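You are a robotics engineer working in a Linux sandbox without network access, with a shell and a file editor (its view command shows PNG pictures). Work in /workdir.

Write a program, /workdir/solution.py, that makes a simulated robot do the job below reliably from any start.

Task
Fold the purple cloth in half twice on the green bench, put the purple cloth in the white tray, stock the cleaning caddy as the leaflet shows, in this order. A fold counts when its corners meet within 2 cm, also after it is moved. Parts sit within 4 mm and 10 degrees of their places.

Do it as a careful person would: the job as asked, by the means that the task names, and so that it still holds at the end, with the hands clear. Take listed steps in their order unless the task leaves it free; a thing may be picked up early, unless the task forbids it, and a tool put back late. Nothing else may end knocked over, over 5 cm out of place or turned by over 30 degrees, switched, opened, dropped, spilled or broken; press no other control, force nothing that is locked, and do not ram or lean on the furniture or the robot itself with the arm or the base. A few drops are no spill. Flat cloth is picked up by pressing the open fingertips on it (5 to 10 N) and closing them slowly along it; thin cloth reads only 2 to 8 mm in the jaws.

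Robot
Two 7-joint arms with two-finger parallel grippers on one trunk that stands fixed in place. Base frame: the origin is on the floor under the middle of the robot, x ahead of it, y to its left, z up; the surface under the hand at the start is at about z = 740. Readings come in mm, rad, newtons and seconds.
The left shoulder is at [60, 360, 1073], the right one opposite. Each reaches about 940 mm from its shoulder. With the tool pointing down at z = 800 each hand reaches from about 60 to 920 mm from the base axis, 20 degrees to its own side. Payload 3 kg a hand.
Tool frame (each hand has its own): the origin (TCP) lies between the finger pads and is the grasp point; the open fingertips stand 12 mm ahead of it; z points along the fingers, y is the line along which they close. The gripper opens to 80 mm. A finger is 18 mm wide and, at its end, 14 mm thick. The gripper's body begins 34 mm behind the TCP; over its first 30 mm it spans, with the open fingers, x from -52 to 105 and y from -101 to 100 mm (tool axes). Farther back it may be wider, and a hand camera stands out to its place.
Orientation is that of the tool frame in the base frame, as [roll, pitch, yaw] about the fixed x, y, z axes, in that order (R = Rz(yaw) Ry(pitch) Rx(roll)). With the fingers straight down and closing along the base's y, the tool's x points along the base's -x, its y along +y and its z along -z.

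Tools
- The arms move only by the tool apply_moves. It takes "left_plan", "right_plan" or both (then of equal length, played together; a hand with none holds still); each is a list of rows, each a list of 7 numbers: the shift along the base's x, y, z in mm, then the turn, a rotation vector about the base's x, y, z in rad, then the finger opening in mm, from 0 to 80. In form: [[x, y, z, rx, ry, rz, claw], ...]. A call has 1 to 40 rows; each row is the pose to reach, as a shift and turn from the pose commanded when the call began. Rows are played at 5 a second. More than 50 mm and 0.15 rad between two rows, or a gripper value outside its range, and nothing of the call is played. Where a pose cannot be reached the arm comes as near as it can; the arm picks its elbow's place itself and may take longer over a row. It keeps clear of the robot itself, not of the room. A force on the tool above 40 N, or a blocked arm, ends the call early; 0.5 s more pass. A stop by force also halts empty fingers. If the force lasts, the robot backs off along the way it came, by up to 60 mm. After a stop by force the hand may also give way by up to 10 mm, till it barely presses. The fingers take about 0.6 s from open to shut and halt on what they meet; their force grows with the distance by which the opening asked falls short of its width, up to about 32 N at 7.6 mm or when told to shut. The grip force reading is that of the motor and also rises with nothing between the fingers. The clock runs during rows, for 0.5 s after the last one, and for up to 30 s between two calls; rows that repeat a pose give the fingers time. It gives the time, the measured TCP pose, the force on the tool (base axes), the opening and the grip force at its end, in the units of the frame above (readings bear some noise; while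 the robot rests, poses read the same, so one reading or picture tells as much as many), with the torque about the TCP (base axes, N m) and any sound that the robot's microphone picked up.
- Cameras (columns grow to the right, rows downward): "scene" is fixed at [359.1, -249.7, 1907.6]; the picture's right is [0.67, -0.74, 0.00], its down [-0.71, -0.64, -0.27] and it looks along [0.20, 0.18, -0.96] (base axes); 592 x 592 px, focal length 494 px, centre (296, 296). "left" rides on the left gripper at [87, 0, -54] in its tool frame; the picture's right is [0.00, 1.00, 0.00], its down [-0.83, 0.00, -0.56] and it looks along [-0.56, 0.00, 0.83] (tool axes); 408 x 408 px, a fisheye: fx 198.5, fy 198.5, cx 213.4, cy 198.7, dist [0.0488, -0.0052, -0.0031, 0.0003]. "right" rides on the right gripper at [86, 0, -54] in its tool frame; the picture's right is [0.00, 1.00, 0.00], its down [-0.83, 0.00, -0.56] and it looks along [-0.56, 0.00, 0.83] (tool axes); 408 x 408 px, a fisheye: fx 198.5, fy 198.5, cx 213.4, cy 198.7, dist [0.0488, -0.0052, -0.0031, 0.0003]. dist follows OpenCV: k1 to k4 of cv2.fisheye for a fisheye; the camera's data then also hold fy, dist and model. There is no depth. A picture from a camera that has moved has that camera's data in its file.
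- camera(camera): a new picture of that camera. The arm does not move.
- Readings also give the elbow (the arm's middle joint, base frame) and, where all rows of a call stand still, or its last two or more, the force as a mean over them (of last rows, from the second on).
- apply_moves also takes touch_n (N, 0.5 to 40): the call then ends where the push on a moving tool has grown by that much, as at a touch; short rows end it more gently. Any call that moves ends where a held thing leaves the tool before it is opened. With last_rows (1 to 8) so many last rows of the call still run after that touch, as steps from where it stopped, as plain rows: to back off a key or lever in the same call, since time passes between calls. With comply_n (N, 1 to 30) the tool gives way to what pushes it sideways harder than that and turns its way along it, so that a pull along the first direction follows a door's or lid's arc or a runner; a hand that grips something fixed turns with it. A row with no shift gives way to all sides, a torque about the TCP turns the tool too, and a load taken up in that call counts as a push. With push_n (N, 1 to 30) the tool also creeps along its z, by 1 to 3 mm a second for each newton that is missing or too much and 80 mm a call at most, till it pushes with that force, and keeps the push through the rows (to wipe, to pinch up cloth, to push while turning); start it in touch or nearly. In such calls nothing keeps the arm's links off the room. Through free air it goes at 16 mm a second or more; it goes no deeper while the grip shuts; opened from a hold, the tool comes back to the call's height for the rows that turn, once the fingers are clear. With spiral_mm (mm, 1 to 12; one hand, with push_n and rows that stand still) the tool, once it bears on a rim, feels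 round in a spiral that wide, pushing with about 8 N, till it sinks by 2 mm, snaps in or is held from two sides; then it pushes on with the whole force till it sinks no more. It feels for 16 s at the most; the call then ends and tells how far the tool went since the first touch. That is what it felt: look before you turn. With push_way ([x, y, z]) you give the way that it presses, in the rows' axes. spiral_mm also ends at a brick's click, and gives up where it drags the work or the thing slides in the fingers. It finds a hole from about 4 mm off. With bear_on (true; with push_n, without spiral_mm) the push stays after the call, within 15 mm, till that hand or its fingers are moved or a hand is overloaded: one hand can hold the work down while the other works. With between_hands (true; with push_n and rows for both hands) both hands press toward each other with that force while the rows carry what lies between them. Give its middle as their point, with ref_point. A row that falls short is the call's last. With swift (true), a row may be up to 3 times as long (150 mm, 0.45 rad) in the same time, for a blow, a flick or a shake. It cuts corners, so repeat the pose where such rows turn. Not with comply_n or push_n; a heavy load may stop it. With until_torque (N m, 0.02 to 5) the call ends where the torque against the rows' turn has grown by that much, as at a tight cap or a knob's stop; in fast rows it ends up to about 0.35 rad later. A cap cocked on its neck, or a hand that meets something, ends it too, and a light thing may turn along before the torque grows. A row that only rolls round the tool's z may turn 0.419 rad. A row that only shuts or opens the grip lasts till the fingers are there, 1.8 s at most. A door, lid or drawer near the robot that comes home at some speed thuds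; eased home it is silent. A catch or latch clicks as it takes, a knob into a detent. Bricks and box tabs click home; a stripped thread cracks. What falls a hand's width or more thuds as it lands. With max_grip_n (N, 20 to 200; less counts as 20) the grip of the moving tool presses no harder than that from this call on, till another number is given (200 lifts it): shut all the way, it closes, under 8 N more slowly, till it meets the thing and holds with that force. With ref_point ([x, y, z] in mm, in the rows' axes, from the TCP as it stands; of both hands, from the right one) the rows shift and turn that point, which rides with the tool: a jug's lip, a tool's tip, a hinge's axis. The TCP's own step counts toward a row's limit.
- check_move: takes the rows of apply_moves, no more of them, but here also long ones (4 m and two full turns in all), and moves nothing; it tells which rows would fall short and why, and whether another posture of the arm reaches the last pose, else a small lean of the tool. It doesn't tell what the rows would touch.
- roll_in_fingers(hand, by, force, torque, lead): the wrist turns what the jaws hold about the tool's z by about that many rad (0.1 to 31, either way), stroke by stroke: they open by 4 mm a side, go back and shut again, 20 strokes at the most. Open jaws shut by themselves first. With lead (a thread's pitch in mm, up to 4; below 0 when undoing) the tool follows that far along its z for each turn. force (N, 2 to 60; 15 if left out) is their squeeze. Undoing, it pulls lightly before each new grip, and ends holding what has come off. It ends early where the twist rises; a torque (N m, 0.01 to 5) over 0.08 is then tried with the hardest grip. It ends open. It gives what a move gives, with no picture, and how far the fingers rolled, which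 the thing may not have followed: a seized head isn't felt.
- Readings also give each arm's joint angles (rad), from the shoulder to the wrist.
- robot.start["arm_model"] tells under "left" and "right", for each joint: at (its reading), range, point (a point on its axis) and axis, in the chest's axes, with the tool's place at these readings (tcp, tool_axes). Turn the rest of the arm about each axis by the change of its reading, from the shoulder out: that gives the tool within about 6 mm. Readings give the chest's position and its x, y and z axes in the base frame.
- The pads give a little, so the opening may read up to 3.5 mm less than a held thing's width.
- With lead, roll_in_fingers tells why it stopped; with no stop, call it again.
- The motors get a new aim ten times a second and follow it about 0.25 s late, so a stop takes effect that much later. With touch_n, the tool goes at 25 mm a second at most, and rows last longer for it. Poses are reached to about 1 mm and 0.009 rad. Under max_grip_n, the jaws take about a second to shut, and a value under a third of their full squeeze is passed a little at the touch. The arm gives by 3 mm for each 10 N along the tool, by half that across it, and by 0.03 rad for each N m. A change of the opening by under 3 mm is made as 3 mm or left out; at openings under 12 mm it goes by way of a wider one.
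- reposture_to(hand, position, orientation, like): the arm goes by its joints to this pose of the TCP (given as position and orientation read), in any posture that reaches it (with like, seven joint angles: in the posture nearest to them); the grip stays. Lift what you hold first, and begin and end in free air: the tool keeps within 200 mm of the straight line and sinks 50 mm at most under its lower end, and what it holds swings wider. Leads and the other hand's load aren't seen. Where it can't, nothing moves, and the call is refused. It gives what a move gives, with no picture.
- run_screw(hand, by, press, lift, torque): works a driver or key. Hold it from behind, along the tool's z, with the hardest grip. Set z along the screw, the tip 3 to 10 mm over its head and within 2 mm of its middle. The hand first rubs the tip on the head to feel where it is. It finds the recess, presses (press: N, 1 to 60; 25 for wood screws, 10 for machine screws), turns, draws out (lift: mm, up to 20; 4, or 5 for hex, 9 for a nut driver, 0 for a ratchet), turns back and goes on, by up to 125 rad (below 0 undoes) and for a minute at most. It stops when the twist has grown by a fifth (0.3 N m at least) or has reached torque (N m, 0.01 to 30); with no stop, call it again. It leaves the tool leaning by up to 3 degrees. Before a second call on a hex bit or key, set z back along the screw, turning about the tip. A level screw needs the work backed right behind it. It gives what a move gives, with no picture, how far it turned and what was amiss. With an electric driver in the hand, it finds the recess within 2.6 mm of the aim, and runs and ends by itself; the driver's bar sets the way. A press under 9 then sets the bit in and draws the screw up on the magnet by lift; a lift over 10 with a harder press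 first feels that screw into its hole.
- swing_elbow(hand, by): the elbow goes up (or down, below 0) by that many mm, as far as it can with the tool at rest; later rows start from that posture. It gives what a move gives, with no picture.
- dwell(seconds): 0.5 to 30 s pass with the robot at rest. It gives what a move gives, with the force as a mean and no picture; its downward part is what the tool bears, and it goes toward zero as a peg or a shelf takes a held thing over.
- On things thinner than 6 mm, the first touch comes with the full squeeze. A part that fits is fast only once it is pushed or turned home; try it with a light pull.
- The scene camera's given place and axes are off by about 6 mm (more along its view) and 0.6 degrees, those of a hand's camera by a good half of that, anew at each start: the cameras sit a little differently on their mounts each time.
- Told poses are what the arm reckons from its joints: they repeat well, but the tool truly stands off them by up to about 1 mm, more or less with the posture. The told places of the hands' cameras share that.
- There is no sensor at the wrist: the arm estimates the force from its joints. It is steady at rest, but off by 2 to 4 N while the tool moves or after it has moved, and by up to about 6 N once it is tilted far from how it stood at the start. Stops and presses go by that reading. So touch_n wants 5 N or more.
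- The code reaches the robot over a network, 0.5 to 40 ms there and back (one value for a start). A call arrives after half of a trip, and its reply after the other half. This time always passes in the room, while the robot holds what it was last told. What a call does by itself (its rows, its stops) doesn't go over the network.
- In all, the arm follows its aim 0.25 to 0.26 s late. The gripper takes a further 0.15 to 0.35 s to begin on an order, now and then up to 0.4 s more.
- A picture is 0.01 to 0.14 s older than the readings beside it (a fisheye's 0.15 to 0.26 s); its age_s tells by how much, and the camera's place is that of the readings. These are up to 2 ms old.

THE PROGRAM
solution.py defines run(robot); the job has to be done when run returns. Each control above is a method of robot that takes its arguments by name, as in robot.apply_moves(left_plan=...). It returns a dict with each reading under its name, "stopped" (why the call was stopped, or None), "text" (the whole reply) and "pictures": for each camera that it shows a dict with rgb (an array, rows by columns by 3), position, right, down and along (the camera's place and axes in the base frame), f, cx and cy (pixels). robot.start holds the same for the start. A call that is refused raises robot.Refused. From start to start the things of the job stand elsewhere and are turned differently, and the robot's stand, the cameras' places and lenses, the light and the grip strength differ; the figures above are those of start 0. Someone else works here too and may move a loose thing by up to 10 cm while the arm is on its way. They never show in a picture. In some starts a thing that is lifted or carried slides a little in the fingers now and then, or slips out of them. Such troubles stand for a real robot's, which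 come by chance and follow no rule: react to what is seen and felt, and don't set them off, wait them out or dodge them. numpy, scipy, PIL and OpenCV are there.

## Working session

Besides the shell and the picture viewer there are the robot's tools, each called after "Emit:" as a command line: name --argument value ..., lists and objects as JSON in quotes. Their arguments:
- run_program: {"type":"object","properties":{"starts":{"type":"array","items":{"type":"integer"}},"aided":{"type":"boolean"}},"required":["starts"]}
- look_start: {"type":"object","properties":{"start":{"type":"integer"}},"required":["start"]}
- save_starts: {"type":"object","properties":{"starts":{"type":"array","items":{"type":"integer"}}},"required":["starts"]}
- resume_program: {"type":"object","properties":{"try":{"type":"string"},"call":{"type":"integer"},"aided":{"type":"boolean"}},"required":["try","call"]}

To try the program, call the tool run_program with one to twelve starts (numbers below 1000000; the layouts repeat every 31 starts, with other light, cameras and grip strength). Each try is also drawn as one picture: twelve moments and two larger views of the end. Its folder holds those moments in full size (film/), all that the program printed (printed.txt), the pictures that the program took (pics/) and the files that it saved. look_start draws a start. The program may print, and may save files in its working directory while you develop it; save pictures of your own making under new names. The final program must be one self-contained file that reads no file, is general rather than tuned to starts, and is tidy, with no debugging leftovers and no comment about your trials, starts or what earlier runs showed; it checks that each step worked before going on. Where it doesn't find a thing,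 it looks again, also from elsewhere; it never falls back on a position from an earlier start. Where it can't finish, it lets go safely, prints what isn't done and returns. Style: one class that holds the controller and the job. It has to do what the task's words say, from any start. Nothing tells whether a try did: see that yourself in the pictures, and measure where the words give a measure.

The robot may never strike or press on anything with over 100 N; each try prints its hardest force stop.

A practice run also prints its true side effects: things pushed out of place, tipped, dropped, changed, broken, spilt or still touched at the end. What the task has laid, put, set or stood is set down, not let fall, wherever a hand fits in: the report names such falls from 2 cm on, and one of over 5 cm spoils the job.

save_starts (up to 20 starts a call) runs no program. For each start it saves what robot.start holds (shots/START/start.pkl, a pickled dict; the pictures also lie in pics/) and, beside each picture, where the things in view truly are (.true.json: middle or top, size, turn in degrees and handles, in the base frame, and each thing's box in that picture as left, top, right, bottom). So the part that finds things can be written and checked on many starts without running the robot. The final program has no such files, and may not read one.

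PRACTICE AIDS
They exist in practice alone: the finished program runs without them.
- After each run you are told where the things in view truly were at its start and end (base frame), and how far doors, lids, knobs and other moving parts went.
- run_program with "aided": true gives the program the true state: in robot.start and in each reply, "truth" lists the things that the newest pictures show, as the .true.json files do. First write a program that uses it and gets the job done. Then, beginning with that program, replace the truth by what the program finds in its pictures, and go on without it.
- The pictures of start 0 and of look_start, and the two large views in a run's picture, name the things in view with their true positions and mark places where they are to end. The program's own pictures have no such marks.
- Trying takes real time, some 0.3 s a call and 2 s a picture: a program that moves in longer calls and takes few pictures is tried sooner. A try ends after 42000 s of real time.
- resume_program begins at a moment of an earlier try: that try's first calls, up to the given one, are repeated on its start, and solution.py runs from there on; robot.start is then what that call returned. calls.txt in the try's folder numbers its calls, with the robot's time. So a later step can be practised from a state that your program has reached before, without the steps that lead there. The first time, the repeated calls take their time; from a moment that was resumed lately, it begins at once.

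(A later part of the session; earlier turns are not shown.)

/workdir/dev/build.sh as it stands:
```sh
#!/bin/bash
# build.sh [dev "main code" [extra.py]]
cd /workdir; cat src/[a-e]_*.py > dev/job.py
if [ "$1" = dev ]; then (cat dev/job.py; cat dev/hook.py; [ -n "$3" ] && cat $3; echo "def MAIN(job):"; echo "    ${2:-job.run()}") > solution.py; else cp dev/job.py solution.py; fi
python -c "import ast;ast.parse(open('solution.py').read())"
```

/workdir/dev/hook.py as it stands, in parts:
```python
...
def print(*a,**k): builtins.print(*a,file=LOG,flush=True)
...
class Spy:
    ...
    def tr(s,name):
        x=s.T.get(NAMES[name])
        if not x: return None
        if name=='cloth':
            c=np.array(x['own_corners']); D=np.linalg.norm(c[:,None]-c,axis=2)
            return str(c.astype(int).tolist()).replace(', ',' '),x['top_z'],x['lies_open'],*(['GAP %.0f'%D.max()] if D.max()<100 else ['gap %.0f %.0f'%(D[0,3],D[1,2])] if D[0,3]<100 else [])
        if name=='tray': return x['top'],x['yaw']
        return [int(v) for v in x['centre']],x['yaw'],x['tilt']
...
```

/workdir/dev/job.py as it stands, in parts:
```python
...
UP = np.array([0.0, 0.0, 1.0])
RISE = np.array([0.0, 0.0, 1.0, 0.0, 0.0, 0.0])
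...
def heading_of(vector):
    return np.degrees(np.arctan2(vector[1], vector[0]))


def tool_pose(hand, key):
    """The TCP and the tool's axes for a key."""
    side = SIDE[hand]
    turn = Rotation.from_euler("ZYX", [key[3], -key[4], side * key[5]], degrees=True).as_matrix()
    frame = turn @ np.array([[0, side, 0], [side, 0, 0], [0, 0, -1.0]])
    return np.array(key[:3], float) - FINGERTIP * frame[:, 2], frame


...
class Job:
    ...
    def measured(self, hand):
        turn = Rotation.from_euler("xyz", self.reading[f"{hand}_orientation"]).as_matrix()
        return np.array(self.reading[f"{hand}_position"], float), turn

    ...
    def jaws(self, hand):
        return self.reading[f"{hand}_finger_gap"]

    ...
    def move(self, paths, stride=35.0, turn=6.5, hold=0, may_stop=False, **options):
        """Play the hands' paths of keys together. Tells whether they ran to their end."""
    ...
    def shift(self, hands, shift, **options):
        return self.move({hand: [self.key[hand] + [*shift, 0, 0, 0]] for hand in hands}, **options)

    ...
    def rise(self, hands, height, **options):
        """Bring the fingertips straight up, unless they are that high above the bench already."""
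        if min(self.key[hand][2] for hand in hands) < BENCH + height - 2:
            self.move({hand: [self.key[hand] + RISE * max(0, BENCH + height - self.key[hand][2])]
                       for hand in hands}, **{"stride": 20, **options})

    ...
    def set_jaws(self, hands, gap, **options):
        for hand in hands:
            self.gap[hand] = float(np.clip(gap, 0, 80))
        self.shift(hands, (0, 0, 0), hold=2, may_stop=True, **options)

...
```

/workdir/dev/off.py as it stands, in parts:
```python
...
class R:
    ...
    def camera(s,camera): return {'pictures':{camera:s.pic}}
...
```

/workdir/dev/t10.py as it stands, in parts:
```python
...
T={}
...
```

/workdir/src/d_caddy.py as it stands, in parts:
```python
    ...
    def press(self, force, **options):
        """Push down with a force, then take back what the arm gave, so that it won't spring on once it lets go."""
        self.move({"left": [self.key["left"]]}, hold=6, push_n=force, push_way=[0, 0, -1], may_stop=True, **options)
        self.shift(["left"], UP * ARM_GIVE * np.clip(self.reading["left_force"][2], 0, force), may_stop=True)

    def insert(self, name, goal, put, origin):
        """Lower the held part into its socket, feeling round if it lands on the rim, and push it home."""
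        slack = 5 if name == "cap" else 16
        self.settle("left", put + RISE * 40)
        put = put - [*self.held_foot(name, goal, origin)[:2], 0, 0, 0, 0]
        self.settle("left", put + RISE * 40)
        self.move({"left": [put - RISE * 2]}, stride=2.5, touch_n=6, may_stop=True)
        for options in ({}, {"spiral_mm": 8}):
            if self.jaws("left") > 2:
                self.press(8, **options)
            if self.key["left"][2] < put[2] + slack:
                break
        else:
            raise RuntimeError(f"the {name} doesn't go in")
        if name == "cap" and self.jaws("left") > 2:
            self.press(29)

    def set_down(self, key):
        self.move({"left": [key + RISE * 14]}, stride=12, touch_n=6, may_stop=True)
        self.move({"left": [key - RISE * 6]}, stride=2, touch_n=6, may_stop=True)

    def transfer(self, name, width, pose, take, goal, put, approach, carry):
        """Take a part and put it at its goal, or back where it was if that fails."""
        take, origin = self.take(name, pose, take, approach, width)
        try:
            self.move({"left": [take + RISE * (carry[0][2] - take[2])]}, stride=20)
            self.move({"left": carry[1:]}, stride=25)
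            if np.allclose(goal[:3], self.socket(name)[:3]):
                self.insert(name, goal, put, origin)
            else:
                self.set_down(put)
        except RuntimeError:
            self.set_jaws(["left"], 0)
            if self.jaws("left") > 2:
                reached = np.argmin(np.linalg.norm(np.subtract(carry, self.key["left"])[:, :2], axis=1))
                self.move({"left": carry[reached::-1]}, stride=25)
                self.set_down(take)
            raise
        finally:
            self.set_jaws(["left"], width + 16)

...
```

```bash
cd /workdir && python - <<'E'
p='src/d_caddy.py'; s=open(p).read()
s=s.replace('''        if name == "cap" and self.jaws("left") > 2:
            self.press(29)
''','')
s=s.replace('''    def transfer(self, name''','''    def release(self, width):
        """Open the jaws and lift them off. What clings to a pad is set back, and levered off by a push."""
        key = self.key["left"]
        for attempt in range(6):
            self.set_jaws(["left"], width + 16)
            if attempt:
                self.press(29)
            self.rise(["left"], 150, may_stop=True)
            self.set_jaws(["left"], 0)
            if self.jaws("left") < 2:
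                return
            self.set_down(key)
        self.set_jaws(["left"], width + 16)

    def transfer(self, name''')
open(p,'w').write(s)
E
cat > dev/x7.py <<'E'
def cap(job): return np.array(job.robot.T['white mister cap']['centre'])
def rel(job):
    p,R=job.measured('left'); return (cap(job)-p)@R
def X(job):
    job.robot.where='x:cap'; job.robot.camera(camera='left')
    job.key['left'][3]=127.5; job.gap['left']=0; rng=np.random.default_rng(3); stuck=0
    for k in range(150):
        if k:
            h=rng.uniform(70,130); c=cap(job)
            key=np.array([*c[:2],842,h,0,0]); R=tool_pose('left',key)[1]; key[:3]+=R[:,0]*(1.3+rng.uniform(-1.5,1.5))+R[:,1]*rng.uniform(-1,1)
            if job.key['left'][2]>860: job.set_jaws(['left'],42); job.move({'left':[key+RISE*30]})
            job.move({'left':[key]},hold=1,turn=8,stride=10,may_stop=True); job.set_jaws(['left'],0)
        job.set_jaws(['left'],42)
        if abs(rel(job)[1])>4.5:
            stuck+=1; n=job.robot.n; print('stuck',k,rel(job),cap(job)); job.release(26); T=job.robot.T
            print('  released after',job.robot.n-n,'calls',job.jaws('left'),job.robot.tr('cap'),job.robot.tr('mister'),job.robot.tr('caddy'))
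            if job.jaws('left')>2 or abs(cap(job)[2]-850)>3 or stuck==8: return
E
bash dev/build.sh dev "X(job)" dev/x7.py; grep -h -B1 "snap" runs/05[56]*/log.txt | grep -c snap;  grep -h "snap" runs/05[56]*/log.txt | grep -oE "\], \[[^]]*\]" | awk '{print $NF}' | tr -d ']' | tr '\n' ' '
```

```text
22
28.8 29.2 30.2 28.7 28.2 19.2 28.0 30.1 27.9 29.6 28.9 29.9 3.9 29.2 28.2 28.5 27.3 28.7 28.8 29.6 28.5 29.2 
```

Emit:
resume_program --try "056_start14" --call 194 --aided true

```text
start 14: the program ran to its end; ended at 667 s after 236 calls; force stops 0; side effects: sc cap is still touched; picture: runs/065_start14/film.png
truly, at the start (base frame, mm): purple cloth middle [698.0, -25.0, 741.0], its own corners [[498.0, 129.0, 741.0], [542.0, -223.0, 741.0], [896.0, -174.0, 741.0], [852.0, 169.0, 741.0]], 100% lying open; green bench top [797.0, 333.0, 740.0], turned -90.0 degrees; tray top [704.0, -402.0, 744.0], turned -78.0 degrees; teal mister middle [838.0, 301.0, 794.0], turned 32.0 degrees; red dust blower middle [785.0, 444.0, 799.0], turned 5.0 degrees; yellow lens brush middle [781.0, 328.0, 792.0], turned -79.0 degrees; blue swab tube middle [595.0, 485.0, 781.0], turned 35.0 degrees; orange squeegee middle [720.0, 318.0, 771.0], turned -33.0 degrees; white mister cap middle [716.0, 180.0, 753.0], turned -167.0 degrees; brass thumb nut middle [547.0, 708.0, 753.0], turned -90.0 degrees; brass thumb nut middle [547.0, 628.0, 753.0], turned -90.0 degrees; brass thumb nut middle [599.0, 668.0, 753.0], turned -90.0 degrees; brass thumb nut middle [599.0, 588.0, 753.0], turned -90.0 degrees; clamp rest middle [652.0, 648.0, 746.0], turned -90.0 degrees; red frame middle [637.0, 883.0, 756.0], turned -180.0 degrees; white tray middle [704.0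, -402.0, 755.0], turned -78.0 degrees
truly, at the end (base frame, mm): purple cloth middle [690.0, -410.0, 748.0], its own corners [[592.0, -344.0, 749.0], [591.0, -341.0, 745.0], [588.0, -349.0, 747.0], [591.0, -343.0, 747.0]], 26% lying open; green bench top [797.0, 333.0, 740.0], turned -90.0 degrees; tray top [704.0, -402.0, 744.0], turned -78.0 degrees; teal mister middle [549.0, 420.0, 804.0], turned 37.0 degrees; red dust blower middle [785.0, 444.0, 799.0], turned 5.0 degrees; yellow lens brush middle [781.0, 328.0, 792.0], turned -79.0 degrees; blue swab tube middle [595.0, 485.0, 781.0], turned 35.0 degrees; orange squeegee middle [720.0, 318.0, 771.0], turned -33.0 degrees; white mister cap middle [549.0, 416.0, 850.0], turned 144.0 degrees; cleaning caddy middle [548.0, 338.0, 757.0], turned -90.0 degrees; brass thumb nut middle [599.0, 588.0, 753.0], turned -90.0 degrees; brass thumb nut middle [547.0, 628.0, 753.0], turned -90.0 degrees; brass thumb nut middle [599.0, 668.0, 753.0], turned -90.0 degrees; clamp rest middle [652.0, 648.0, 746.0], turned -90.0 degrees; clear press plate middle [707.0, 648.0, 770.0], turned -90.0 degrees; brass thumb nut middle [547.0, 708.0, 753.0], turned -90.0 degrees
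```

```bash
cd /workdir && cut -c1-200 runs/065_start14/log.txt | grep -vE "END|SLID|TOUCH|MOVED" | head -30
```

```text
stuck 0 [-2.4  5.9  2.5] [545. 430. 851.]
  released after 3 calls 0.0 ([548, 424, 850], -176.0, 0) ([548, 424, 802], 31.0, 0) ([547, 338, 757], -90.0, 0)
stuck 59 [-0.7 -7.2  1.5] [551. 417. 852.]
  released after 3 calls 0.0 ([548, 424, 850], 143.0, 0) ([548, 424, 802], 32.0, 0) ([547, 338, 757], -90.0, 0)
stuck 61 [-0.1 -8.5  3.5] [550. 416. 851.]
   #202 t616 ['heard: snap'] ('l', [550.1, 424.1, 852.3], [-5.1, -2.3, 29.2], 41.9)
  released after 41 calls 41.6 ([549, 416, 850], 144.0, 5) ([549, 420, 804], 37.0, 5) ([548, 338, 757], -90.0, 0)
```

```bash
cd /workdir && cat > dev/x7.py <<'E'
def cap(job): return np.array(job.robot.T['white mister cap']['centre'])
def rel(job):
    p,R=job.measured('left'); return (cap(job)-p)@R
def X(job):
    job.robot.where='x:cap'; job.robot.camera(camera='left'); rng=np.random.default_rng(5)
    R=job.measured('left')[1]; job.key['left'][3]=heading_of(R[:,1]); job.gap['left']=42; key=job.key['left'].copy()
    for p,l in ((0,35),(0,-25),(0,45),(15,0),(-15,0)):
        job.move({'left':[key+[0,0,0,0,p,l]]},turn=3,hold=2,push_n=12,push_way=[0,0,-1],may_stop=True)
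        print('lever',p,l,rel(job),job.robot.tr('cap'),job.robot.tr('caddy'),job.reading['left_force'],job.reading['left_wrist_torque'])
        job.shift(['left'],UP*12,may_stop=True); print('  up',rel(job),job.robot.tr('cap'))
        if cap(job)[2]<852: break
        job.move({'left':[key+RISE*8]},turn=3,may_stop=True); job.move({'left':[key]},stride=3,may_stop=True)
    else: return
    job.rise(['left'],150)
    for z in (853,848):
        ok=0
        for k in range(90):
            h=rng.uniform(70,130); c=cap(job)
            key=np.array([*c[:2],z,h,0,0]); R=tool_pose('left',key)[1]; key[:3]+=R[:,0]*(1.3+rng.uniform(-1,1))+R[:,1]*rng.uniform(-1,1)
            if job.key['left'][2]>865: job.move({'left':[key+RISE*30]})
            job.move({'left':[key]},hold=1,turn=8,stride=10,may_stop=True); job.set_jaws(['left'],0); g=job.jaws('left')
            job.set_jaws(['left'],42)
            if abs(rel(job)[1])>4.5: print('stuck',z,k,g,rel(job)); return
        print(z,'never stuck',g)
E
bash dev/build.sh dev "X(job)" dev/x7.py; tail -1 runs/065_start14/calls.txt
```

```text
430 666.9 s apply_moves
```

Emit:
resume_program --try "065_start14" --call 430 --aided true

```text
start 14: the program ran to its end; ended at 694 s after 16 calls; force stops 0; side effects: sc cap is still touched; picture: runs/066_start14/film.png
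truly, at the start (base frame, mm): purple cloth middle [698.0, -25.0, 741.0], its own corners [[498.0, 129.0, 741.0], [542.0, -223.0, 741.0], [896.0, -174.0, 741.0], [852.0, 169.0, 741.0]], 100% lying open; green bench top [797.0, 333.0, 740.0], turned -90.0 degrees; tray top [704.0, -402.0, 744.0], turned -78.0 degrees; teal mister middle [838.0, 301.0, 794.0], turned 32.0 degrees; red dust blower middle [785.0, 444.0, 799.0], turned 5.0 degrees; yellow lens brush middle [781.0, 328.0, 792.0], turned -79.0 degrees; blue swab tube middle [595.0, 485.0, 781.0], turned 35.0 degrees; orange squeegee middle [720.0, 318.0, 771.0], turned -33.0 degrees; white mister cap middle [716.0, 180.0, 753.0], turned -167.0 degrees; brass thumb nut middle [547.0, 708.0, 753.0], turned -90.0 degrees; brass thumb nut middle [547.0, 628.0, 753.0], turned -90.0 degrees; brass thumb nut middle [599.0, 668.0, 753.0], turned -90.0 degrees; brass thumb nut middle [599.0, 588.0, 753.0], turned -90.0 degrees; clamp rest middle [652.0, 648.0, 746.0], turned -90.0 degrees; red frame middle [637.0, 883.0, 756.0], turned -180.0 degrees; white tray middle [704.0, -402.0, 755.0], turned -78.0 degrees
truly, at the end (base frame, mm): purple cloth middle [690.0, -410.0, 748.0], its own corners [[592.0, -344.0, 749.0], [591.0, -341.0, 745.0], [588.0, -349.0, 747.0], [591.0, -343.0, 747.0]], 26% lying open; green bench top [797.0, 333.0, 740.0], turned -90.0 degrees; tray top [704.0, -402.0, 744.0], turned -78.0 degrees; teal mister middle [556.0, 408.0, 814.0], turned 70.0 degrees; red dust blower middle [785.0, 444.0, 799.0], turned 5.0 degrees; yellow lens brush middle [781.0, 328.0, 792.0], turned -79.0 degrees; blue swab tube middle [595.0, 485.0, 781.0], turned 35.0 degrees; orange squeegee middle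 [720.0, 318.0, 771.0], turned -33.0 degrees; white mister cap middle [557.0, 407.0, 861.0], turned 161.0 degrees; cleaning caddy middle [501.0, 318.0, 757.0], turned -73.0 degrees; brass thumb nut middle [599.0, 588.0, 753.0], turned -90.0 degrees; brass thumb nut middle [547.0, 628.0, 753.0], turned -90.0 degrees; brass thumb nut middle [599.0, 668.0, 753.0], turned -90.0 degrees; clamp rest middle [652.0, 648.0, 746.0], turned -90.0 degrees; clear press plate middle [707.0, 648.0, 770.0], turned -90.0 degrees; brass thumb nut middle [547.0, 708.0, 753.0], turned -90.0 degrees
```

```bash
cd /workdir && cut -c1-200 runs/066_start14/log.txt | grep -vE "END|SLID|TOUCH|MOVED" | head -30
```

```text
lever 0 35 [ 0.2 -8.9  3.2] ([558, 417, 849], 137.0, 34) ([520, 326, 771], -81.0, 27) [3.6, -0.7, 9.4] [-0.09, -0.3, 0.09]
  up [-0.1 -8.8  3.8] ([554, 417, 854], 138.0, 35)
lever 0 -25 [ 0.6 -9.3  4. ] ([544, 414, 853], 141.0, 22) ([566, 333, 765], -99.0, 15) [-5.7, 0.0, 11.7] [-0.72, 0.8, -0.38]
  up [ 0.2 -9.2  4.9] ([546, 415, 859], 141.0, 24)
lever 0 45 [ 0.9 -9.4  3.6] ([557, 417, 842], 135.0, 45) ([516, 321, 774], -74.0, 38) [3.0, -1.2, 8.2] [-0.26, -0.2, 0.13]
  up [ 0.7 -9.6  3.9] ([554, 416, 848], 135.0, 45)
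stuck 853 0 25.0 [ 0.3 -9.4  3.7]
```

```bash
cd /workdir && cat > dev/x7.py <<'E'
def cap(job): return np.array(job.robot.T['white mister cap']['centre'])
def rel(job):
    p,R=job.measured('left'); return (cap(job)-p)@R
def X(job,zs,n):
    job.robot.where='x:cap'; job.robot.camera(camera='left')
    job.key['left'][3]=127.5; job.gap['left']=46; rng=np.random.default_rng(3)
    for z in zs:
        stuck=0; xs=[]
        for k in range(n):
            c=cap(job); h=rng.uniform(60,120)
            if job.robot.T['white mister cap']['tilt']>30: print('fell'); return
            key=np.array([*c[:2],z,h,0,0]); R=tool_pose('left',key)[1]; key[:3]+=R[:,0]*(1.3+rng.uniform(-1.5,1.5))+R[:,1]*rng.uniform(-1,1)+[0,np.sign(181-c[1])*1.,0]
            job.move({'left':[key]},hold=1,turn=8,may_stop=True)
            a=rel(job); job.set_jaws(['left'],0); b=rel(job); g=job.jaws('left'); xs.append([g,job.robot.T['white mister cap']['tilt']])
            job.set_jaws(['left'],46)
            if abs(rel(job)[1])>6:
                stuck+=1; print('stuck',z,k,a,b,xs[-1],(job.robot.T['white mister cap']['yaw']-h)%360)
                for t,(p,l) in enumerate(((0,35),(0,-35),(0,45),(0,-35),(0,45))):
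                    k0=job.key['left'].copy(); job.move({'left':[k0+[0,0,0,0,p,l]]},turn=3,hold=2,push_n=20,push_way=[0,0,-1],may_stop=True)
                    job.shift(['left'],UP*30,may_stop=True); print('   after tilt',p,l,rel(job),job.robot.T['white mister cap']['tilt'],cap(job))
                    job.move({'left':[key+RISE*30]})
                    if cap(job)[2]<765: break
                    job.set_down(key)
                else: return
                job.move({'left':[np.array([*cap(job)[:2],780,h,0,0])]}); job.move({'left':[np.array([*cap(job)[:2],z,h,0,0])]},stride=8)
                if stuck==3: break
        print(z,'stuck',stuck,'of',k+1,'gap, tilt',np.percentile(xs,[0,10,50,90,100],axis=0).T.round(1).tolist())
E
bash dev/build.sh dev "X(job,(758,754,750,743),110)" dev/x7.py
```

```text
(no output)
```

Emit:
resume_program --try "056_start14" --call 186 --aided true

```text
start 14: the program ran to its end; ended at 2106 s after 1326 calls; force stops 0; side effects: none; picture: runs/067_start14/film.png
truly, at the start (base frame, mm): purple cloth middle [698.0, -25.0, 741.0], its own corners [[498.0, 129.0, 741.0], [542.0, -223.0, 741.0], [896.0, -174.0, 741.0], [852.0, 169.0, 741.0]], 100% lying open; green bench top [797.0, 333.0, 740.0], turned -90.0 degrees; tray top [704.0, -402.0, 744.0], turned -78.0 degrees; teal mister middle [838.0, 301.0, 794.0], turned 32.0 degrees; red dust blower middle [785.0, 444.0, 799.0], turned 5.0 degrees; yellow lens brush middle [781.0, 328.0, 792.0], turned -79.0 degrees; blue swab tube middle [595.0, 485.0, 781.0], turned 35.0 degrees; orange squeegee middle [720.0, 318.0, 771.0], turned -33.0 degrees; white mister cap middle [716.0, 180.0, 753.0], turned -167.0 degrees; brass thumb nut middle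 [547.0, 708.0, 753.0], turned -90.0 degrees; brass thumb nut middle [547.0, 628.0, 753.0], turned -90.0 degrees; brass thumb nut middle [599.0, 668.0, 753.0], turned -90.0 degrees; brass thumb nut middle [599.0, 588.0, 753.0], turned -90.0 degrees; clamp rest middle [652.0, 648.0, 746.0], turned -90.0 degrees; red frame middle [637.0, 883.0, 756.0], turned -180.0 degrees; white tray middle [704.0, -402.0, 755.0], turned -78.0 degrees
truly, at the end (base frame, mm): purple cloth middle [690.0, -410.0, 748.0], its own corners [[592.0, -344.0, 749.0], [591.0, -341.0, 745.0], [588.0, -349.0, 747.0], [591.0, -343.0, 747.0]], 26% lying open; green bench top [797.0, 333.0, 740.0], turned -90.0 degrees; tray top [704.0, -402.0, 744.0], turned -78.0 degrees; teal mister middle [548.0, 424.0, 802.0], turned 32.0 degrees; red dust blower middle [785.0, 444.0, 799.0], turned 5.0 degrees; yellow lens brush middle [781.0, 328.0, 792.0], turned -79.0 degrees; blue swab tube middle [595.0, 485.0, 781.0], turned 35.0 degrees; orange squeegee middle [720.0, 318.0, 771.0], turned -33.0 degrees; white mister cap middle [739.0, 180.0, 753.0], turned -156.0 degrees; cleaning caddy middle [547.0, 338.0, 757.0], turned -90.0 degrees; leaflet middle [1008.0, 330.0, 873.0], turned -93.0 degrees; white tray middle [704.0, -402.0, 755.0], turned -78.0 degrees; brass thumb nut middle [599.0, 588.0, 753.0], turned -90.0 degrees
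```

```bash
cd /workdir && cut -c1-160 runs/067_start14/log.txt | grep -vE "END|SLID|TOUCH|MOVED" | head -40
```

```text
758 stuck 0 of 110 gap, tilt [[24.3, 24.3, 24.3, 24.6, 24.6], [0.0, 0.0, 0.0, 0.0, 1.0]]
754 stuck 0 of 110 gap, tilt [[24.3, 24.3, 24.6, 24.6, 24.6], [0.0, 0.0, 0.0, 0.0, 1.0]]
stuck 750 109 [-2.7 -1.6  9.3] [-3.6 -0.9  9.5] [24.6, 0] 126.97060096838959
   #992 t1657 ['left hand out of reach, approached as far as the arm can: row 10 (row 10: the arm is stretched; short by 1.0 mm and 0.052 rad)'] ('l', [739.0, 1
   after tilt 0 35 [-10.8   9.2  19.7] 0 [739. 188. 753.]
750 stuck 1 of 110 gap, tilt [[24.3, 24.3, 24.6, 25.0, 25.0], [0.0, 0.0, 0.0, 0.0, 1.0]]
743 stuck 0 of 110 gap, tilt [[24.6, 25.0, 25.3, 25.6, 25.6], [0.0, 0.0, 0.0, 0.0, 1.0]]
```

```bash
cd /workdir && wc -l src/*.py && cat src/a_head.py
```

```text
  289 src/a_head.py
  160 src/b_core.py
  203 src/c_cloth.py
  432 src/d_caddy.py
   15 src/e_tail.py
 1099 total
"""Fold the purple cloth twice, lay it in the white tray, then stock the cleaning caddy.

Lengths are in mm and angles in degrees. A hand's "key" is (x, y, z, heading, pitch, lean):
the place of its fingertips, the direction of the line along which they close, how far the
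fingers point along that line, and how far they point toward their camera's side.
A thing's "pose" is (x, y, z, heading, tilt, spin): its own z axis is tilted toward the
heading, and the thing is spun about that axis.
"""

from itertools import product

import cv2
import numpy as np
from scipy.ndimage import map_coordinates
from scipy.spatial import cKDTree
from scipy.spatial.transform import Rotation

BENCH = 740.0
HANDS = ("left", "right")
SIDE = {"left": 1, "right": -1}
UP = np.array([0.0, 0.0, 1.0])
RISE = np.array([0.0, 0.0, 1.0, 0.0, 0.0, 0.0])
FINGERTIP = 12.0
ARM_GIVE = 0.3  # mm for each newton along the tool
SHOULDER = {hand: np.array([60.0, 360.0 * SIDE[hand], 1073.0]) for hand in HANDS}
BENCH_GREEN = np.array([72.0, 108.0, 80.0], np.float32)

# The cloth's side; how far its hem juts over the bench's edge to be gripped, and how far from its corners.
CLOTH, OVERHANG, INSET = 356.0, 20.0, 22.0

# Joint angles near which an arm looks down, and near which it can pitch its fingers to a hem.
UPRIGHT = {"left": (0.0, 0.1, 0.0, 2.0, 0.0, 1.0, 0.0), "right": (0.4, 0.1, 0.0, 2.2, 0.0, 1.0, 0.4)}
AT_HEM = {"left": (-0.6, 0.95, 1.4, 2.2, -1.15, 0.9, -0.2), "right": (0.6, 0.1, 0.0, 2.5, -0.4, 0.8, -0.7)}

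# Hue, half its range and least saturation, in a picture balanced on the bench's green.
HUES = {"green": (133, 27, 0.17), "teal": (180, 16, 0.3), "blue": (220, 17, 0.42),
        "red": (2, 12, 0.5), "orange": (26, 10, 0.55), "yellow": (46, 11, 0.52)}


def lathe(*profile, y=0.0):
    """Points round a convex turned body, from its (height, radius) pairs."""
    heights, radii = np.array(profile, float).T
    levels = np.union1d(heights, np.arange(heights[0], heights[-1], 5))
    turn = np.linspace(0, 2 * np.pi, 32, endpoint=False)
    return np.array([[r * np.cos(a), y + r * np.sin(a), z]
                     for z, r in zip(levels, np.interp(levels, heights, radii)) for a in turn])


def block(xs, ys, zs, pitch=6):
    """Points all through a box."""
    spans = [np.linspace(a, b, int(np.ceil(abs(b - a) / pitch)) + 1) for a, b in (xs, ys, zs)]
    return np.stack(np.meshgrid(*spans), -1).reshape(-1, 3)


def bands(radius, *heights):
    """Points on the side of a turned body that faces along x."""
    return np.array([[radius * np.cos(a), radius * np.sin(a), z] for z in heights for a in (-0.8, 0, 0.8)])


def part(shape, spots, crown, grip, width, socket, rests, turned=True):
    """A part of the caddy, with its origin moved from its foot up to where it is gripped.

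    shape: its convex pieces. spots: points that show its colours, the most telling first.
    crown: such points that show when it is stocked. socket: its place along the caddy and
    its foot's height there. rests: its tilts and spins on a level top.
    """
    shape = [piece - UP * grip for piece in shape]
    *spots, crown = [(colour, points - UP * grip) for colour, points in (*spots, crown)]
    return dict(shape=shape, points=np.vstack(shape), spots=spots, crown=crown, grip=grip, width=width,
                socket=socket, rests=[(0, 0), *rests], turned=turned)


def square(half, z):
    """Points along the sides of a level square, without its corners."""
    return np.array([(*point, z) for a in np.linspace(-0.8, 0.8, 7) * half for b in (-half, half)
                     for point in ((a, b), (b, a))])


TRAY = dict(shape=[np.vstack([square(125, 30), square(121, 0)])], turned=False,
            spots=[("white", square(112, 28)), ("green", square(140, 28))])

CADDY_FLOOR = 8.0
CADDY_SHAPE = [block((-34, 34), (-114, 114), (0, 6)), lathe((6, 22), (34, 22.5), y=86.3),
               lathe((6, 18), (34, 18), y=33.2), lathe((6, 13), (34, 13), y=-12.5),
               lathe((6, 16), (34, 16), y=-52.3), block((-31, 31), (-105, -83.8), (6, 32))]
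CADDY = dict(
    shape=CADDY_SHAPE, points=np.vstack(CADDY_SHAPE), turned=False,
    spots=[("dark", block((-27, -27), (-90, 90), (6, 6), 20)), ("green", block((-44, -44), (-105, 105), (0, 0), 30)),
           *[(colour, block((-30, -18), (end * near, end * far), (6, 6), 6)) for end in (-1, 1)
             for colour, near, far in (("dark", 100, 112), ("green", 117, 129))]])

# The parts in the order of the leaflet.
PARTS = {
    "mister": part(
        [lathe((0, 16.4), (73, 16.4), (78, 15.2), (82, 12.5)), lathe((82, 12.3), (88, 12.3)),
         lathe((88, 10), (96, 10)), lathe((96, 6), (109, 6))],
        [("teal", bands(16, 8, 20)), ("white", bands(16, 40, 56)), ("teal", bands(15, 71, 76))],
        ("teal", bands(15, 71, 76)), grip=77, width=33, socket=(86.3, CADDY_FLOOR), rests=[(90, 0)]),
    "cap": part(
        [lathe((0, 13), (26, 13))],
        [("white", np.vstack([bands(8, 9, 17), lathe((21, 6))[::8]])), ("coloured", bands(22, 0)),
         *[("coloured", block((0, 0), (y, y), (8, 18), 10)) for y in (-21, 21)]],
        ("white", lathe((26, 11.5))), grip=17, width=26, socket=(86.3, CADDY_FLOOR + 88), rests=[(90, 0), (180, 0)]),
    "blower": part(
        [lathe((0, 12.9), (26, 12.9)), lathe((82, 4.6), (117, 2.2)),
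         lathe((24, 12), (35, 19.6), (44, 22.4), (52, 22.9), (62, 21), (72, 16.2), (81, 9.3))],
        [("red", np.vstack([bands(20, 42, 52, 62), bands(-9, 72), block((0, 0), (-19, 19), (48, 58), 40)])),
         ("red", bands(9, 5, 14))],
        ("red", bands(20, 52, 62)), grip=97, width=8, socket=(33.2, CADDY_FLOOR), rests=[(79, 0), (108, 0)]),
    "brush": part(
        [lathe((0, 7.7), (62, 7.7)), lathe((62, 6.6), (76, 6.6)),
         lathe((76, 7.2), (93, 9.8), (100, 8.7), (104, 5))],
        [("yellow", bands(6.5, 6, 20, 36, 52)), ("dark", bands(6, 86, 97))],
        ("yellow", bands(6.5, 54, 59)), grip=72, width=15, socket=(-12.5, CADDY_FLOOR), rests=[(89, 0)]),
    "swab tube": part(
        [lathe((0, 10.7), (70, 10.7)), lathe((70, 11.4), (81, 11.4), (82, 10.4))],
        [("blue", bands(10, 5, 14, 23)), ("white", bands(10, 38, 52, 76))],
        ("white", lathe((82, 8))), grip=66, width=23, socket=(-52.3, CADDY_FLOOR), rests=[(90, 0)]),
    "squeegee": part(
        [block((-6, 6), (-26, 26), (0, 52)), block((-2, 2), (-24, 24), (52, 62))],
        [("orange", block((-4, 4), (-22, 22), (4, 40), 15))],
        ("orange", block((0, 0), (-20, 20), (42, 42))), grip=46, width=52, socket=(-94.4, CADDY_FLOOR),
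        rests=[(90, 0), (90, 90)], turned=False),
}

# The gripper in its tool frame: body, camera, stalk, plug, wrist and forearm; then a finger.
GRIPPER = np.vstack([block((-22, 22), (-101, 101), (-35, -43), 8), block((-22, 22), (-101, 101), (-55, -105), 15),
                     block((76, 113), (-17, 17), (-47, -85), 9), block((25, 80), (-6, 6), (-68, -100), 9),
                     block((-53, -27), (-19, 19), (-44, -86), 9), block((-46, 46), (-46, 46), (-105, -190), 19),
                     block((-90, 90), (-90, 90), (-200, -300), 30)])
FINGER = np.vstack([block((-10, 10), (0, 14), (12, -8), 5), block((-11, 11), (8, 27), (-14, -35), 7)])


def axes(heading):
    """The level unit vectors along a heading and to its left."""
    c, s = np.cos(np.radians(heading)), np.sin(np.radians(heading))
    return np.array([c, s, 0.0]), np.array([-s, c, 0.0])


def heading_of(vector):
    return np.degrees(np.arctan2(vector[1], vector[0]))


def tool_pose(hand, key):
    """The TCP and the tool's axes for a key."""
    side = SIDE[hand]
    turn = Rotation.from_euler("ZYX", [key[3], -key[4], side * key[5]], degrees=True).as_matrix()
    frame = turn @ np.array([[0, side, 0], [side, 0, 0], [0, 0, -1.0]])
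    return np.array(key[:3], float) - FINGERTIP * frame[:, 2], frame


def frames(poses):
    return Rotation.from_euler("ZYZ", np.asarray(poses, float)[..., 3:], degrees=True).as_matrix()


def placed(points, poses):
    """The points of a thing at a pose, or at each of many."""
    return points @ frames(poses).swapaxes(-1, -2) + np.asarray(poses, float)[..., None, :3]


def resting(thing, x, y, heading, tilt=0, spin=0):
    """The pose of a thing that rests on the bench."""
    pose = np.array([x, y, 0, heading, tilt, spin], float)
    return pose + RISE * (BENCH - placed(thing["points"], pose)[:, 2].min())


def project(view, points):
    """Where points show in a hand camera's fisheye picture."""
    rays = np.asarray(points, float) - view["position"]
    x, y, z = rays @ view["right"], rays @ view["down"], rays @ view["along"]
    radius = np.hypot(x, y) + 1e-9
    angle = np.minimum(np.arctan2(radius, z), 1.6)
    scale = angle * np.polyval([*view["dist"][::-1], 1], angle * angle) / radius
    return np.stack([view["cx"] + view["f"] * scale * x, view["cy"] + view["fy"] * scale * y], -1)


def sample(image, pixels):
    """An image's values at any pixels, 0 outside it."""
    if image.ndim == 3:
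        return np.stack([sample(image[..., k], pixels) for k in range(3)], -1)
    return map_coordinates(image, pixels.reshape(-1, 2).T[::-1], order=1).reshape(pixels.shape[:-1])


def colour_maps(rgb):
    """The picture balanced on the bench's green, and how well each pixel fits each colour."""
    def ramp(value, middle, width):
        return np.clip((value - middle) / width + 0.5, 0, 1)

    image = cv2.GaussianBlur(rgb.astype(np.float32), (0, 0), 0.6)
    hue, saturation, value = cv2.split(cv2.cvtColor(image, cv2.COLOR_RGB2HSV))
    bench = (hue > 100) & (hue < 175) & (saturation > 0.22) & (value > 25)
    if bench.sum() > 500:
        image = image * BENCH_GREEN / np.median(image[bench], axis=0)
    hue, saturation, value = cv2.split(cv2.cvtColor(image, cv2.COLOR_RGB2HSV))
    maps = {name: ramp(half, np.abs((hue - middle + 180) % 360 - 180), 6) * ramp(saturation, least, 0.1)
            * ramp(value, 18, 10) for name, (middle, half, least) in HUES.items()}
    red, green, blue = cv2.split(image)
    maps["purple"] = ramp(np.minimum(blue - green, 2 * (red - green)) / (red + green + blue + 30), 0.045, 0.05)
    maps["white"] = ramp(0.19, saturation, 0.08) * ramp(value, 70, 20)
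    maps["coloured"] = 1 - maps["white"]
    maps["dark"] = ramp(0.2, saturation * value / (value + 15), 0.08) * ramp(90, value, 20) * ramp(value, 6, 4)
    return dict(maps, image=image)


def plan_view(views, colour, xs, ys, z=BENCH):
    """How much of a colour each view shows on a level grid: rows by x, columns by y."""
    grid = np.stack(np.meshgrid(xs, ys, [z], indexing="ij"), -1)[:, :, 0]
    return np.array([sample(view[colour], project(view, grid)) for view in views])


def search(score, centre, spans, count=300, rounds=8):
    """The best-scoring values, and their score, in a box round a centre that narrows in each round."""
    centre, spans = np.array(centre, float), np.array(spans, float)
    scatter = np.random.default_rng(0).uniform(-1, 1, (rounds, count, len(spans)))
    scatter[:, 0] = 0
    for offsets in scatter:
        trials = centre + offsets * spans
        values = score(trials)
        centre, spans = trials[np.argmax(values)], spans * 0.58
    return centre, values.max()


def outline_of(view, points):
    return cv2.convexHull(project(view, points).astype(np.float32), returnPoints=False)[:, 0]


def silhouette(view, shape, pose):
    """Points of a shape on its outline in a picture, and the outline's outward normals."""
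    rings = []
    for piece in shape:
        hull = piece[outline_of(view, placed(piece, pose))]
        points = np.array([a + (b - a) * (k + 0.5) / n for a, b in zip(hull, np.roll(hull, -1, 0))
                           for n in [max(1, int(np.linalg.norm(b - a) / 3))] for k in range(n)])
        rings.append((points, project(view, placed(points, pose)).astype(np.float32)))
    kept = []
    for points, pixels in rings:
        tangents = np.roll(pixels, -1, 0) - np.roll(pixels, 1, 0)
        normals = tangents[:, ::-1] * [1, -1] / (np.linalg.norm(tangents, axis=1)[:, None] + 1e-9)
        kept += [(point, normal) for point, normal, pixel in zip(points, normals, pixels + normals)
                 if all(cv2.pointPolygonTest(other, tuple(pixel), False) < 0
                        for _, other in rings if other is not pixels)]
    return [np.array(column) for column in zip(*kept)]


def colour_fit(views, thing, poses):
    """For each pose, how well the views show the thing's colours there, from 0 to 1."""
    poses, total = np.array(poses, float, ndmin=2), 0
    for view in views:
        if thing["turned"]:
            poses[:, 5] = 0
            poses[:, 5] = heading_of(np.einsum("nij,ni->jn", frames(poses), view["position"] - poses[:, :3]))
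        total = total + np.prod([sample(view[colour], project(view, placed(spots, poses))).mean(1)
                                 for colour, spots in thing["spots"]], axis=0)
    return total / len(views)


def edge_fit(views, thing, pose, spans):
    """The pose near a guess at which the thing's outline lies best on the views' edges, and how well."""
    outlines = [silhouette(view, thing["shape"], pose) for view in views]

    def score(poses):
        total = 0
        for view, (points, normals) in zip(views, outlines):
            pixels = project(view, placed(points, poses))
            step = sample(view["image"], pixels + normals) - sample(view["image"], pixels - normals)
            contrast = np.linalg.norm(step, axis=-1)
            total = total + (contrast / (contrast + 30)).mean(1)
        return total / len(views)

    return search(score, pose, spans)


def hem_fit(views, hem):
    """The end of a cloth that lies flat, near a guess: x and y of its middle, heading into the cloth, width."""
    outline = np.array([(0, a, 1, 0) for a in np.linspace(-0.48, 0.48, 16)]
                       + [(b, a, 0, -2 * a) for a in (-0.5, 0.5) for b in np.linspace(4, 60, 8)])
    margins = np.array([1, 2.5, 5, 9, 15])[:, None, None, None]

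    def score(hems):
        along, across = [np.array(vectors)[:, None] for vectors in zip(*map(axes, hems[:, 2]))]
        middles = np.column_stack([hems[:, :2], np.full(len(hems), BENCH + 1)])[:, None]
        points = middles + outline[:, :1] * along + outline[:, 1:2] * hems[:, 3, None, None] * across
        inward = margins * (outline[:, 2:3] * along + outline[:, 3:] * across)
        return sum(sign * sample(view["purple"], project(view, points + sign * inward)).mean((0, 2))
                   for view in views for sign in (1, -1))

    return search(score, hem, (25, 25, 7, 14), 200, 10)
```

```bash
cd /workdir && cat src/b_core.py
```

```text
class Job:
    """The controller of both arms, and the job that they do."""

    def __init__(self, robot):
        self.robot = robot
        self.reading = robot.start
        self.key = {hand: np.array([*self.fingertips(hand), 90.0 * SIDE[hand], 0, 0]) for hand in HANDS}
        self.gap = {hand: 80.0 for hand in HANDS}
        self.mount, self.aim = {}, dict.fromkeys(HANDS, np.eye(3))
        self.edge = self.leaflet = self.tray = self.caddy = self.clutter = None
        self.parts, self.stocked, self.clicked = {}, set(), False

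    # Motion

    def measured(self, hand):
        turn = Rotation.from_euler("xyz", self.reading[f"{hand}_orientation"]).as_matrix()
        return np.array(self.reading[f"{hand}_position"], float), turn

    def fingertips(self, hand):
        position, frame = self.measured(hand)
        return position + FINGERTIP * frame[:, 2]

    def jaws(self, hand):
        return self.reading[f"{hand}_finger_gap"]

    def row(self, hand, key):
        (position, frame), (now, facing) = tool_pose(hand, key), self.measured(hand)
        turn = Rotation.from_matrix(frame @ facing.T).as_rotvec()
        return [float(value) for value in (*(position - now), *turn, self.gap[hand])]

    @staticmethod
    def steps(paths, stride, turn):
        """Keys in even steps along paths of equal length, indexed by step and path."""
        keys = np.array(paths, float).swapaxes(0, 1)
        steps = []
        for a, b in zip(keys, keys[1:]):
            count = max(np.linalg.norm((b - a)[:, :3], axis=1).max() / stride,
                        np.abs(b - a)[:, 3:].sum(1).max() / turn)
            steps += list(np.linspace(a, b, int(np.ceil(count - 0.01)) + 1)[1:])
        return np.array(steps or keys[-1:])

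    def move(self, paths, stride=35.0, turn=6.5, hold=0, may_stop=False, **options):
        """Play the hands' paths of keys together. Tells whether they ran to their end."""
        steps = self.steps([[self.key[hand], *path] for hand, path in paths.items()], stride, turn)
        steps = np.concatenate([steps] + [steps[-1:]] * hold)
        for first in range(0, len(steps), 40):
            batch = dict(zip(paths, steps[first:first + 40].swapaxes(0, 1)))
            plans = {f"{hand}_plan": [self.row(hand, key) for key in keys] for hand, keys in batch.items()}
            self.reading = self.robot.apply_moves(**plans, **options)
            text = self.reading["text"]
            self.clicked |= "snap" in text
            trouble = self.reading["stopped"] or ("out of reach" in text and "a pose was out of reach")
            for hand, keys in batch.items():
                misses = [np.linalg.norm(np.multiply(self.row(hand, key)[:6], [1, 1, 1, 100, 100, 100]))
                          for key in keys]
                self.key[hand] = np.array([*self.fingertips(hand), *keys[np.argmin(misses) if trouble else -1, 3:]])
            if trouble and not may_stop:
                raise RuntimeError(f"a move ended early: {trouble}")
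            if trouble:
                return False
        return True

    def shift(self, hands, shift, **options):
        return self.move({hand: [self.key[hand] + [*shift, 0, 0, 0]] for hand in hands}, **options)

    @staticmethod
    def ends(bar, span):
        """The hands' keys at the ends of a level bar: x, y, z, heading, both pitches and both leans."""
        return {hand: (*(bar[:3] + SIDE[hand] * span / 2 * axes(bar[3])[1]), bar[3], bar[4 + i], bar[6 + i])
                for i, hand in enumerate(HANDS)}

    def sweep(self, bars, span, **options):
        """Move both hands as one, from bar to bar."""
        keys = [self.ends(bar, span) for bar in (bars[0], *self.steps([bars], options.get("stride", 20), 8)[:, 0])]
        return self.move({hand: [pair[hand] for pair in keys] for hand in HANDS}, **options)

    def rise(self, hands, height, **options):
        """Bring the fingertips straight up, unless they are that high above the bench already."""
        if min(self.key[hand][2] for hand in hands) < BENCH + height - 2:
            self.move({hand: [self.key[hand] + RISE * max(0, BENCH + height - self.key[hand][2])]
                       for hand in hands}, **{"stride": 20, **options})

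    def settle(self, hand, key):
        """Go to a key and take out what the arm misses it by."""
        for _ in range(2):
            if np.abs(key - self.key[hand]).max() > 0.4:
                self.move({hand: [key]}, stride=15, hold=1)

    def set_jaws(self, hands, gap, **options):
        for hand in hands:
            self.gap[hand] = float(np.clip(gap, 0, 80))
        self.shift(hands, (0, 0, 0), hold=2, may_stop=True, **options)

    def let_go(self):
        """Lower what the hands still hold till it rests, open them and lift them clear."""
        holding = [hand for hand in HANDS if self.gap[hand] == 0 and self.jaws(hand) > 0.8]
        if holding:
            drop = min(self.key[hand][2] for hand in holding) - BENCH - 20
            self.shift(holding, -UP * max(drop, 0), stride=10, touch_n=6, may_stop=True)
            self.set_jaws(holding, max(map(self.jaws, holding)) + 25)
        self.rise(HANDS, 150, may_stop=True)

    def in_reach(self, hand, path):
        rows = [self.row(hand, key) for key in self.steps([[self.key[hand], *path]], 150, 45)[:, 0]]
        try:
            return "every row is in reach" in self.robot.check_move(**{f"{hand}_plan": rows})["text"]
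        except self.robot.Refused:
            return False

    def reposture(self, hand, key, like):
        position, frame = tool_pose(hand, key)
        orientation = Rotation.from_matrix(frame).as_euler("xyz")
        self.reading = self.robot.reposture_to(hand=hand, position=position.tolist(),
                                               orientation=orientation.tolist(), like=list(like))
        self.key[hand] = np.array([*self.fingertips(hand), *key[3:]])
        if self.reading["stopped"]:
            raise RuntimeError(f"a change of posture ended early: {self.reading['stopped']}")

    # Cameras

    def look(self, hand):
        """A new picture from a hand's camera, with its place corrected and its colour maps."""
        picture = self.robot.camera(camera=hand)["pictures"][hand]
        view = {name: np.array(picture[name], float)
                for name in ("position", "right", "down", "along", "f", "fy", "cx", "cy", "dist")}
        view.update(colour_maps(picture["rgb"]))
        if hand not in self.mount:
            self.mount[hand] = self.mount_error(hand, view)
        tcp, frame = self.measured(hand)
        turn = frame @ self.aim[hand] @ frame.T
        view.update({name: turn @ view[name] for name in ("right", "down", "along")})
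        return dict(view, position=tcp + turn @ (view["position"] + frame @ self.mount[hand] - tcp))

    def mount_error(self, hand, view):
        """How far a camera sits off its told place, from the edges of the open finger pads."""
        lines = [((49.2, -3), (49.2, 8), (1, 0)), ((40.5, 9.9), (47.5, 9.9), (0, 1)),
                 ((47, -7), (41, -12.5), (0.68, -0.73))]
        points = np.array([[9, side * y, z] for side in (1, -1) for a, b, _ in lines
                           for y, z in np.linspace(a, b, 7)])
        normals = np.array([[0, side * y, z] for side in (1, -1) for *_, (y, z) in lines for _ in range(7)])
        frame = self.measured(hand)[1]
        tcp = view["position"] - frame @ [86.5, 0, -53.7]

        def score(errors, grey, width):
            outer, inner = [sample(grey, project(view, tcp + (points + s * normals - errors[:, None]) @ frame.T))
                            for s in (width, -width)]
            return (outer - inner).mean(1)

        grey = view["image"].mean(2)
        rough, _ = search(lambda errors: score(errors, np.log(grey + 15), 2.0), (0, 0, 0), (13, 9, 13), 7000, 1)
        return search(lambda errors: score(errors, grey, 0.7), rough, (2.5, 2.5, 2.5))[0]

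    def view_from(self, hand, x, y, z, rise=150):
        """Look ahead and down from above the things on the bench."""
        reach = np.array([x, y]) - SHOULDER[hand][:2]
        x, y = SHOULDER[hand][:2] + reach * min(1, 760 / np.linalg.norm(reach))
        self.rise([hand], rise)
        self.move({hand: [(x, y, z, 90 * SIDE[hand], 0, 0)]}, stride=45, turn=8, hold=1)
        return self.look(hand)
```

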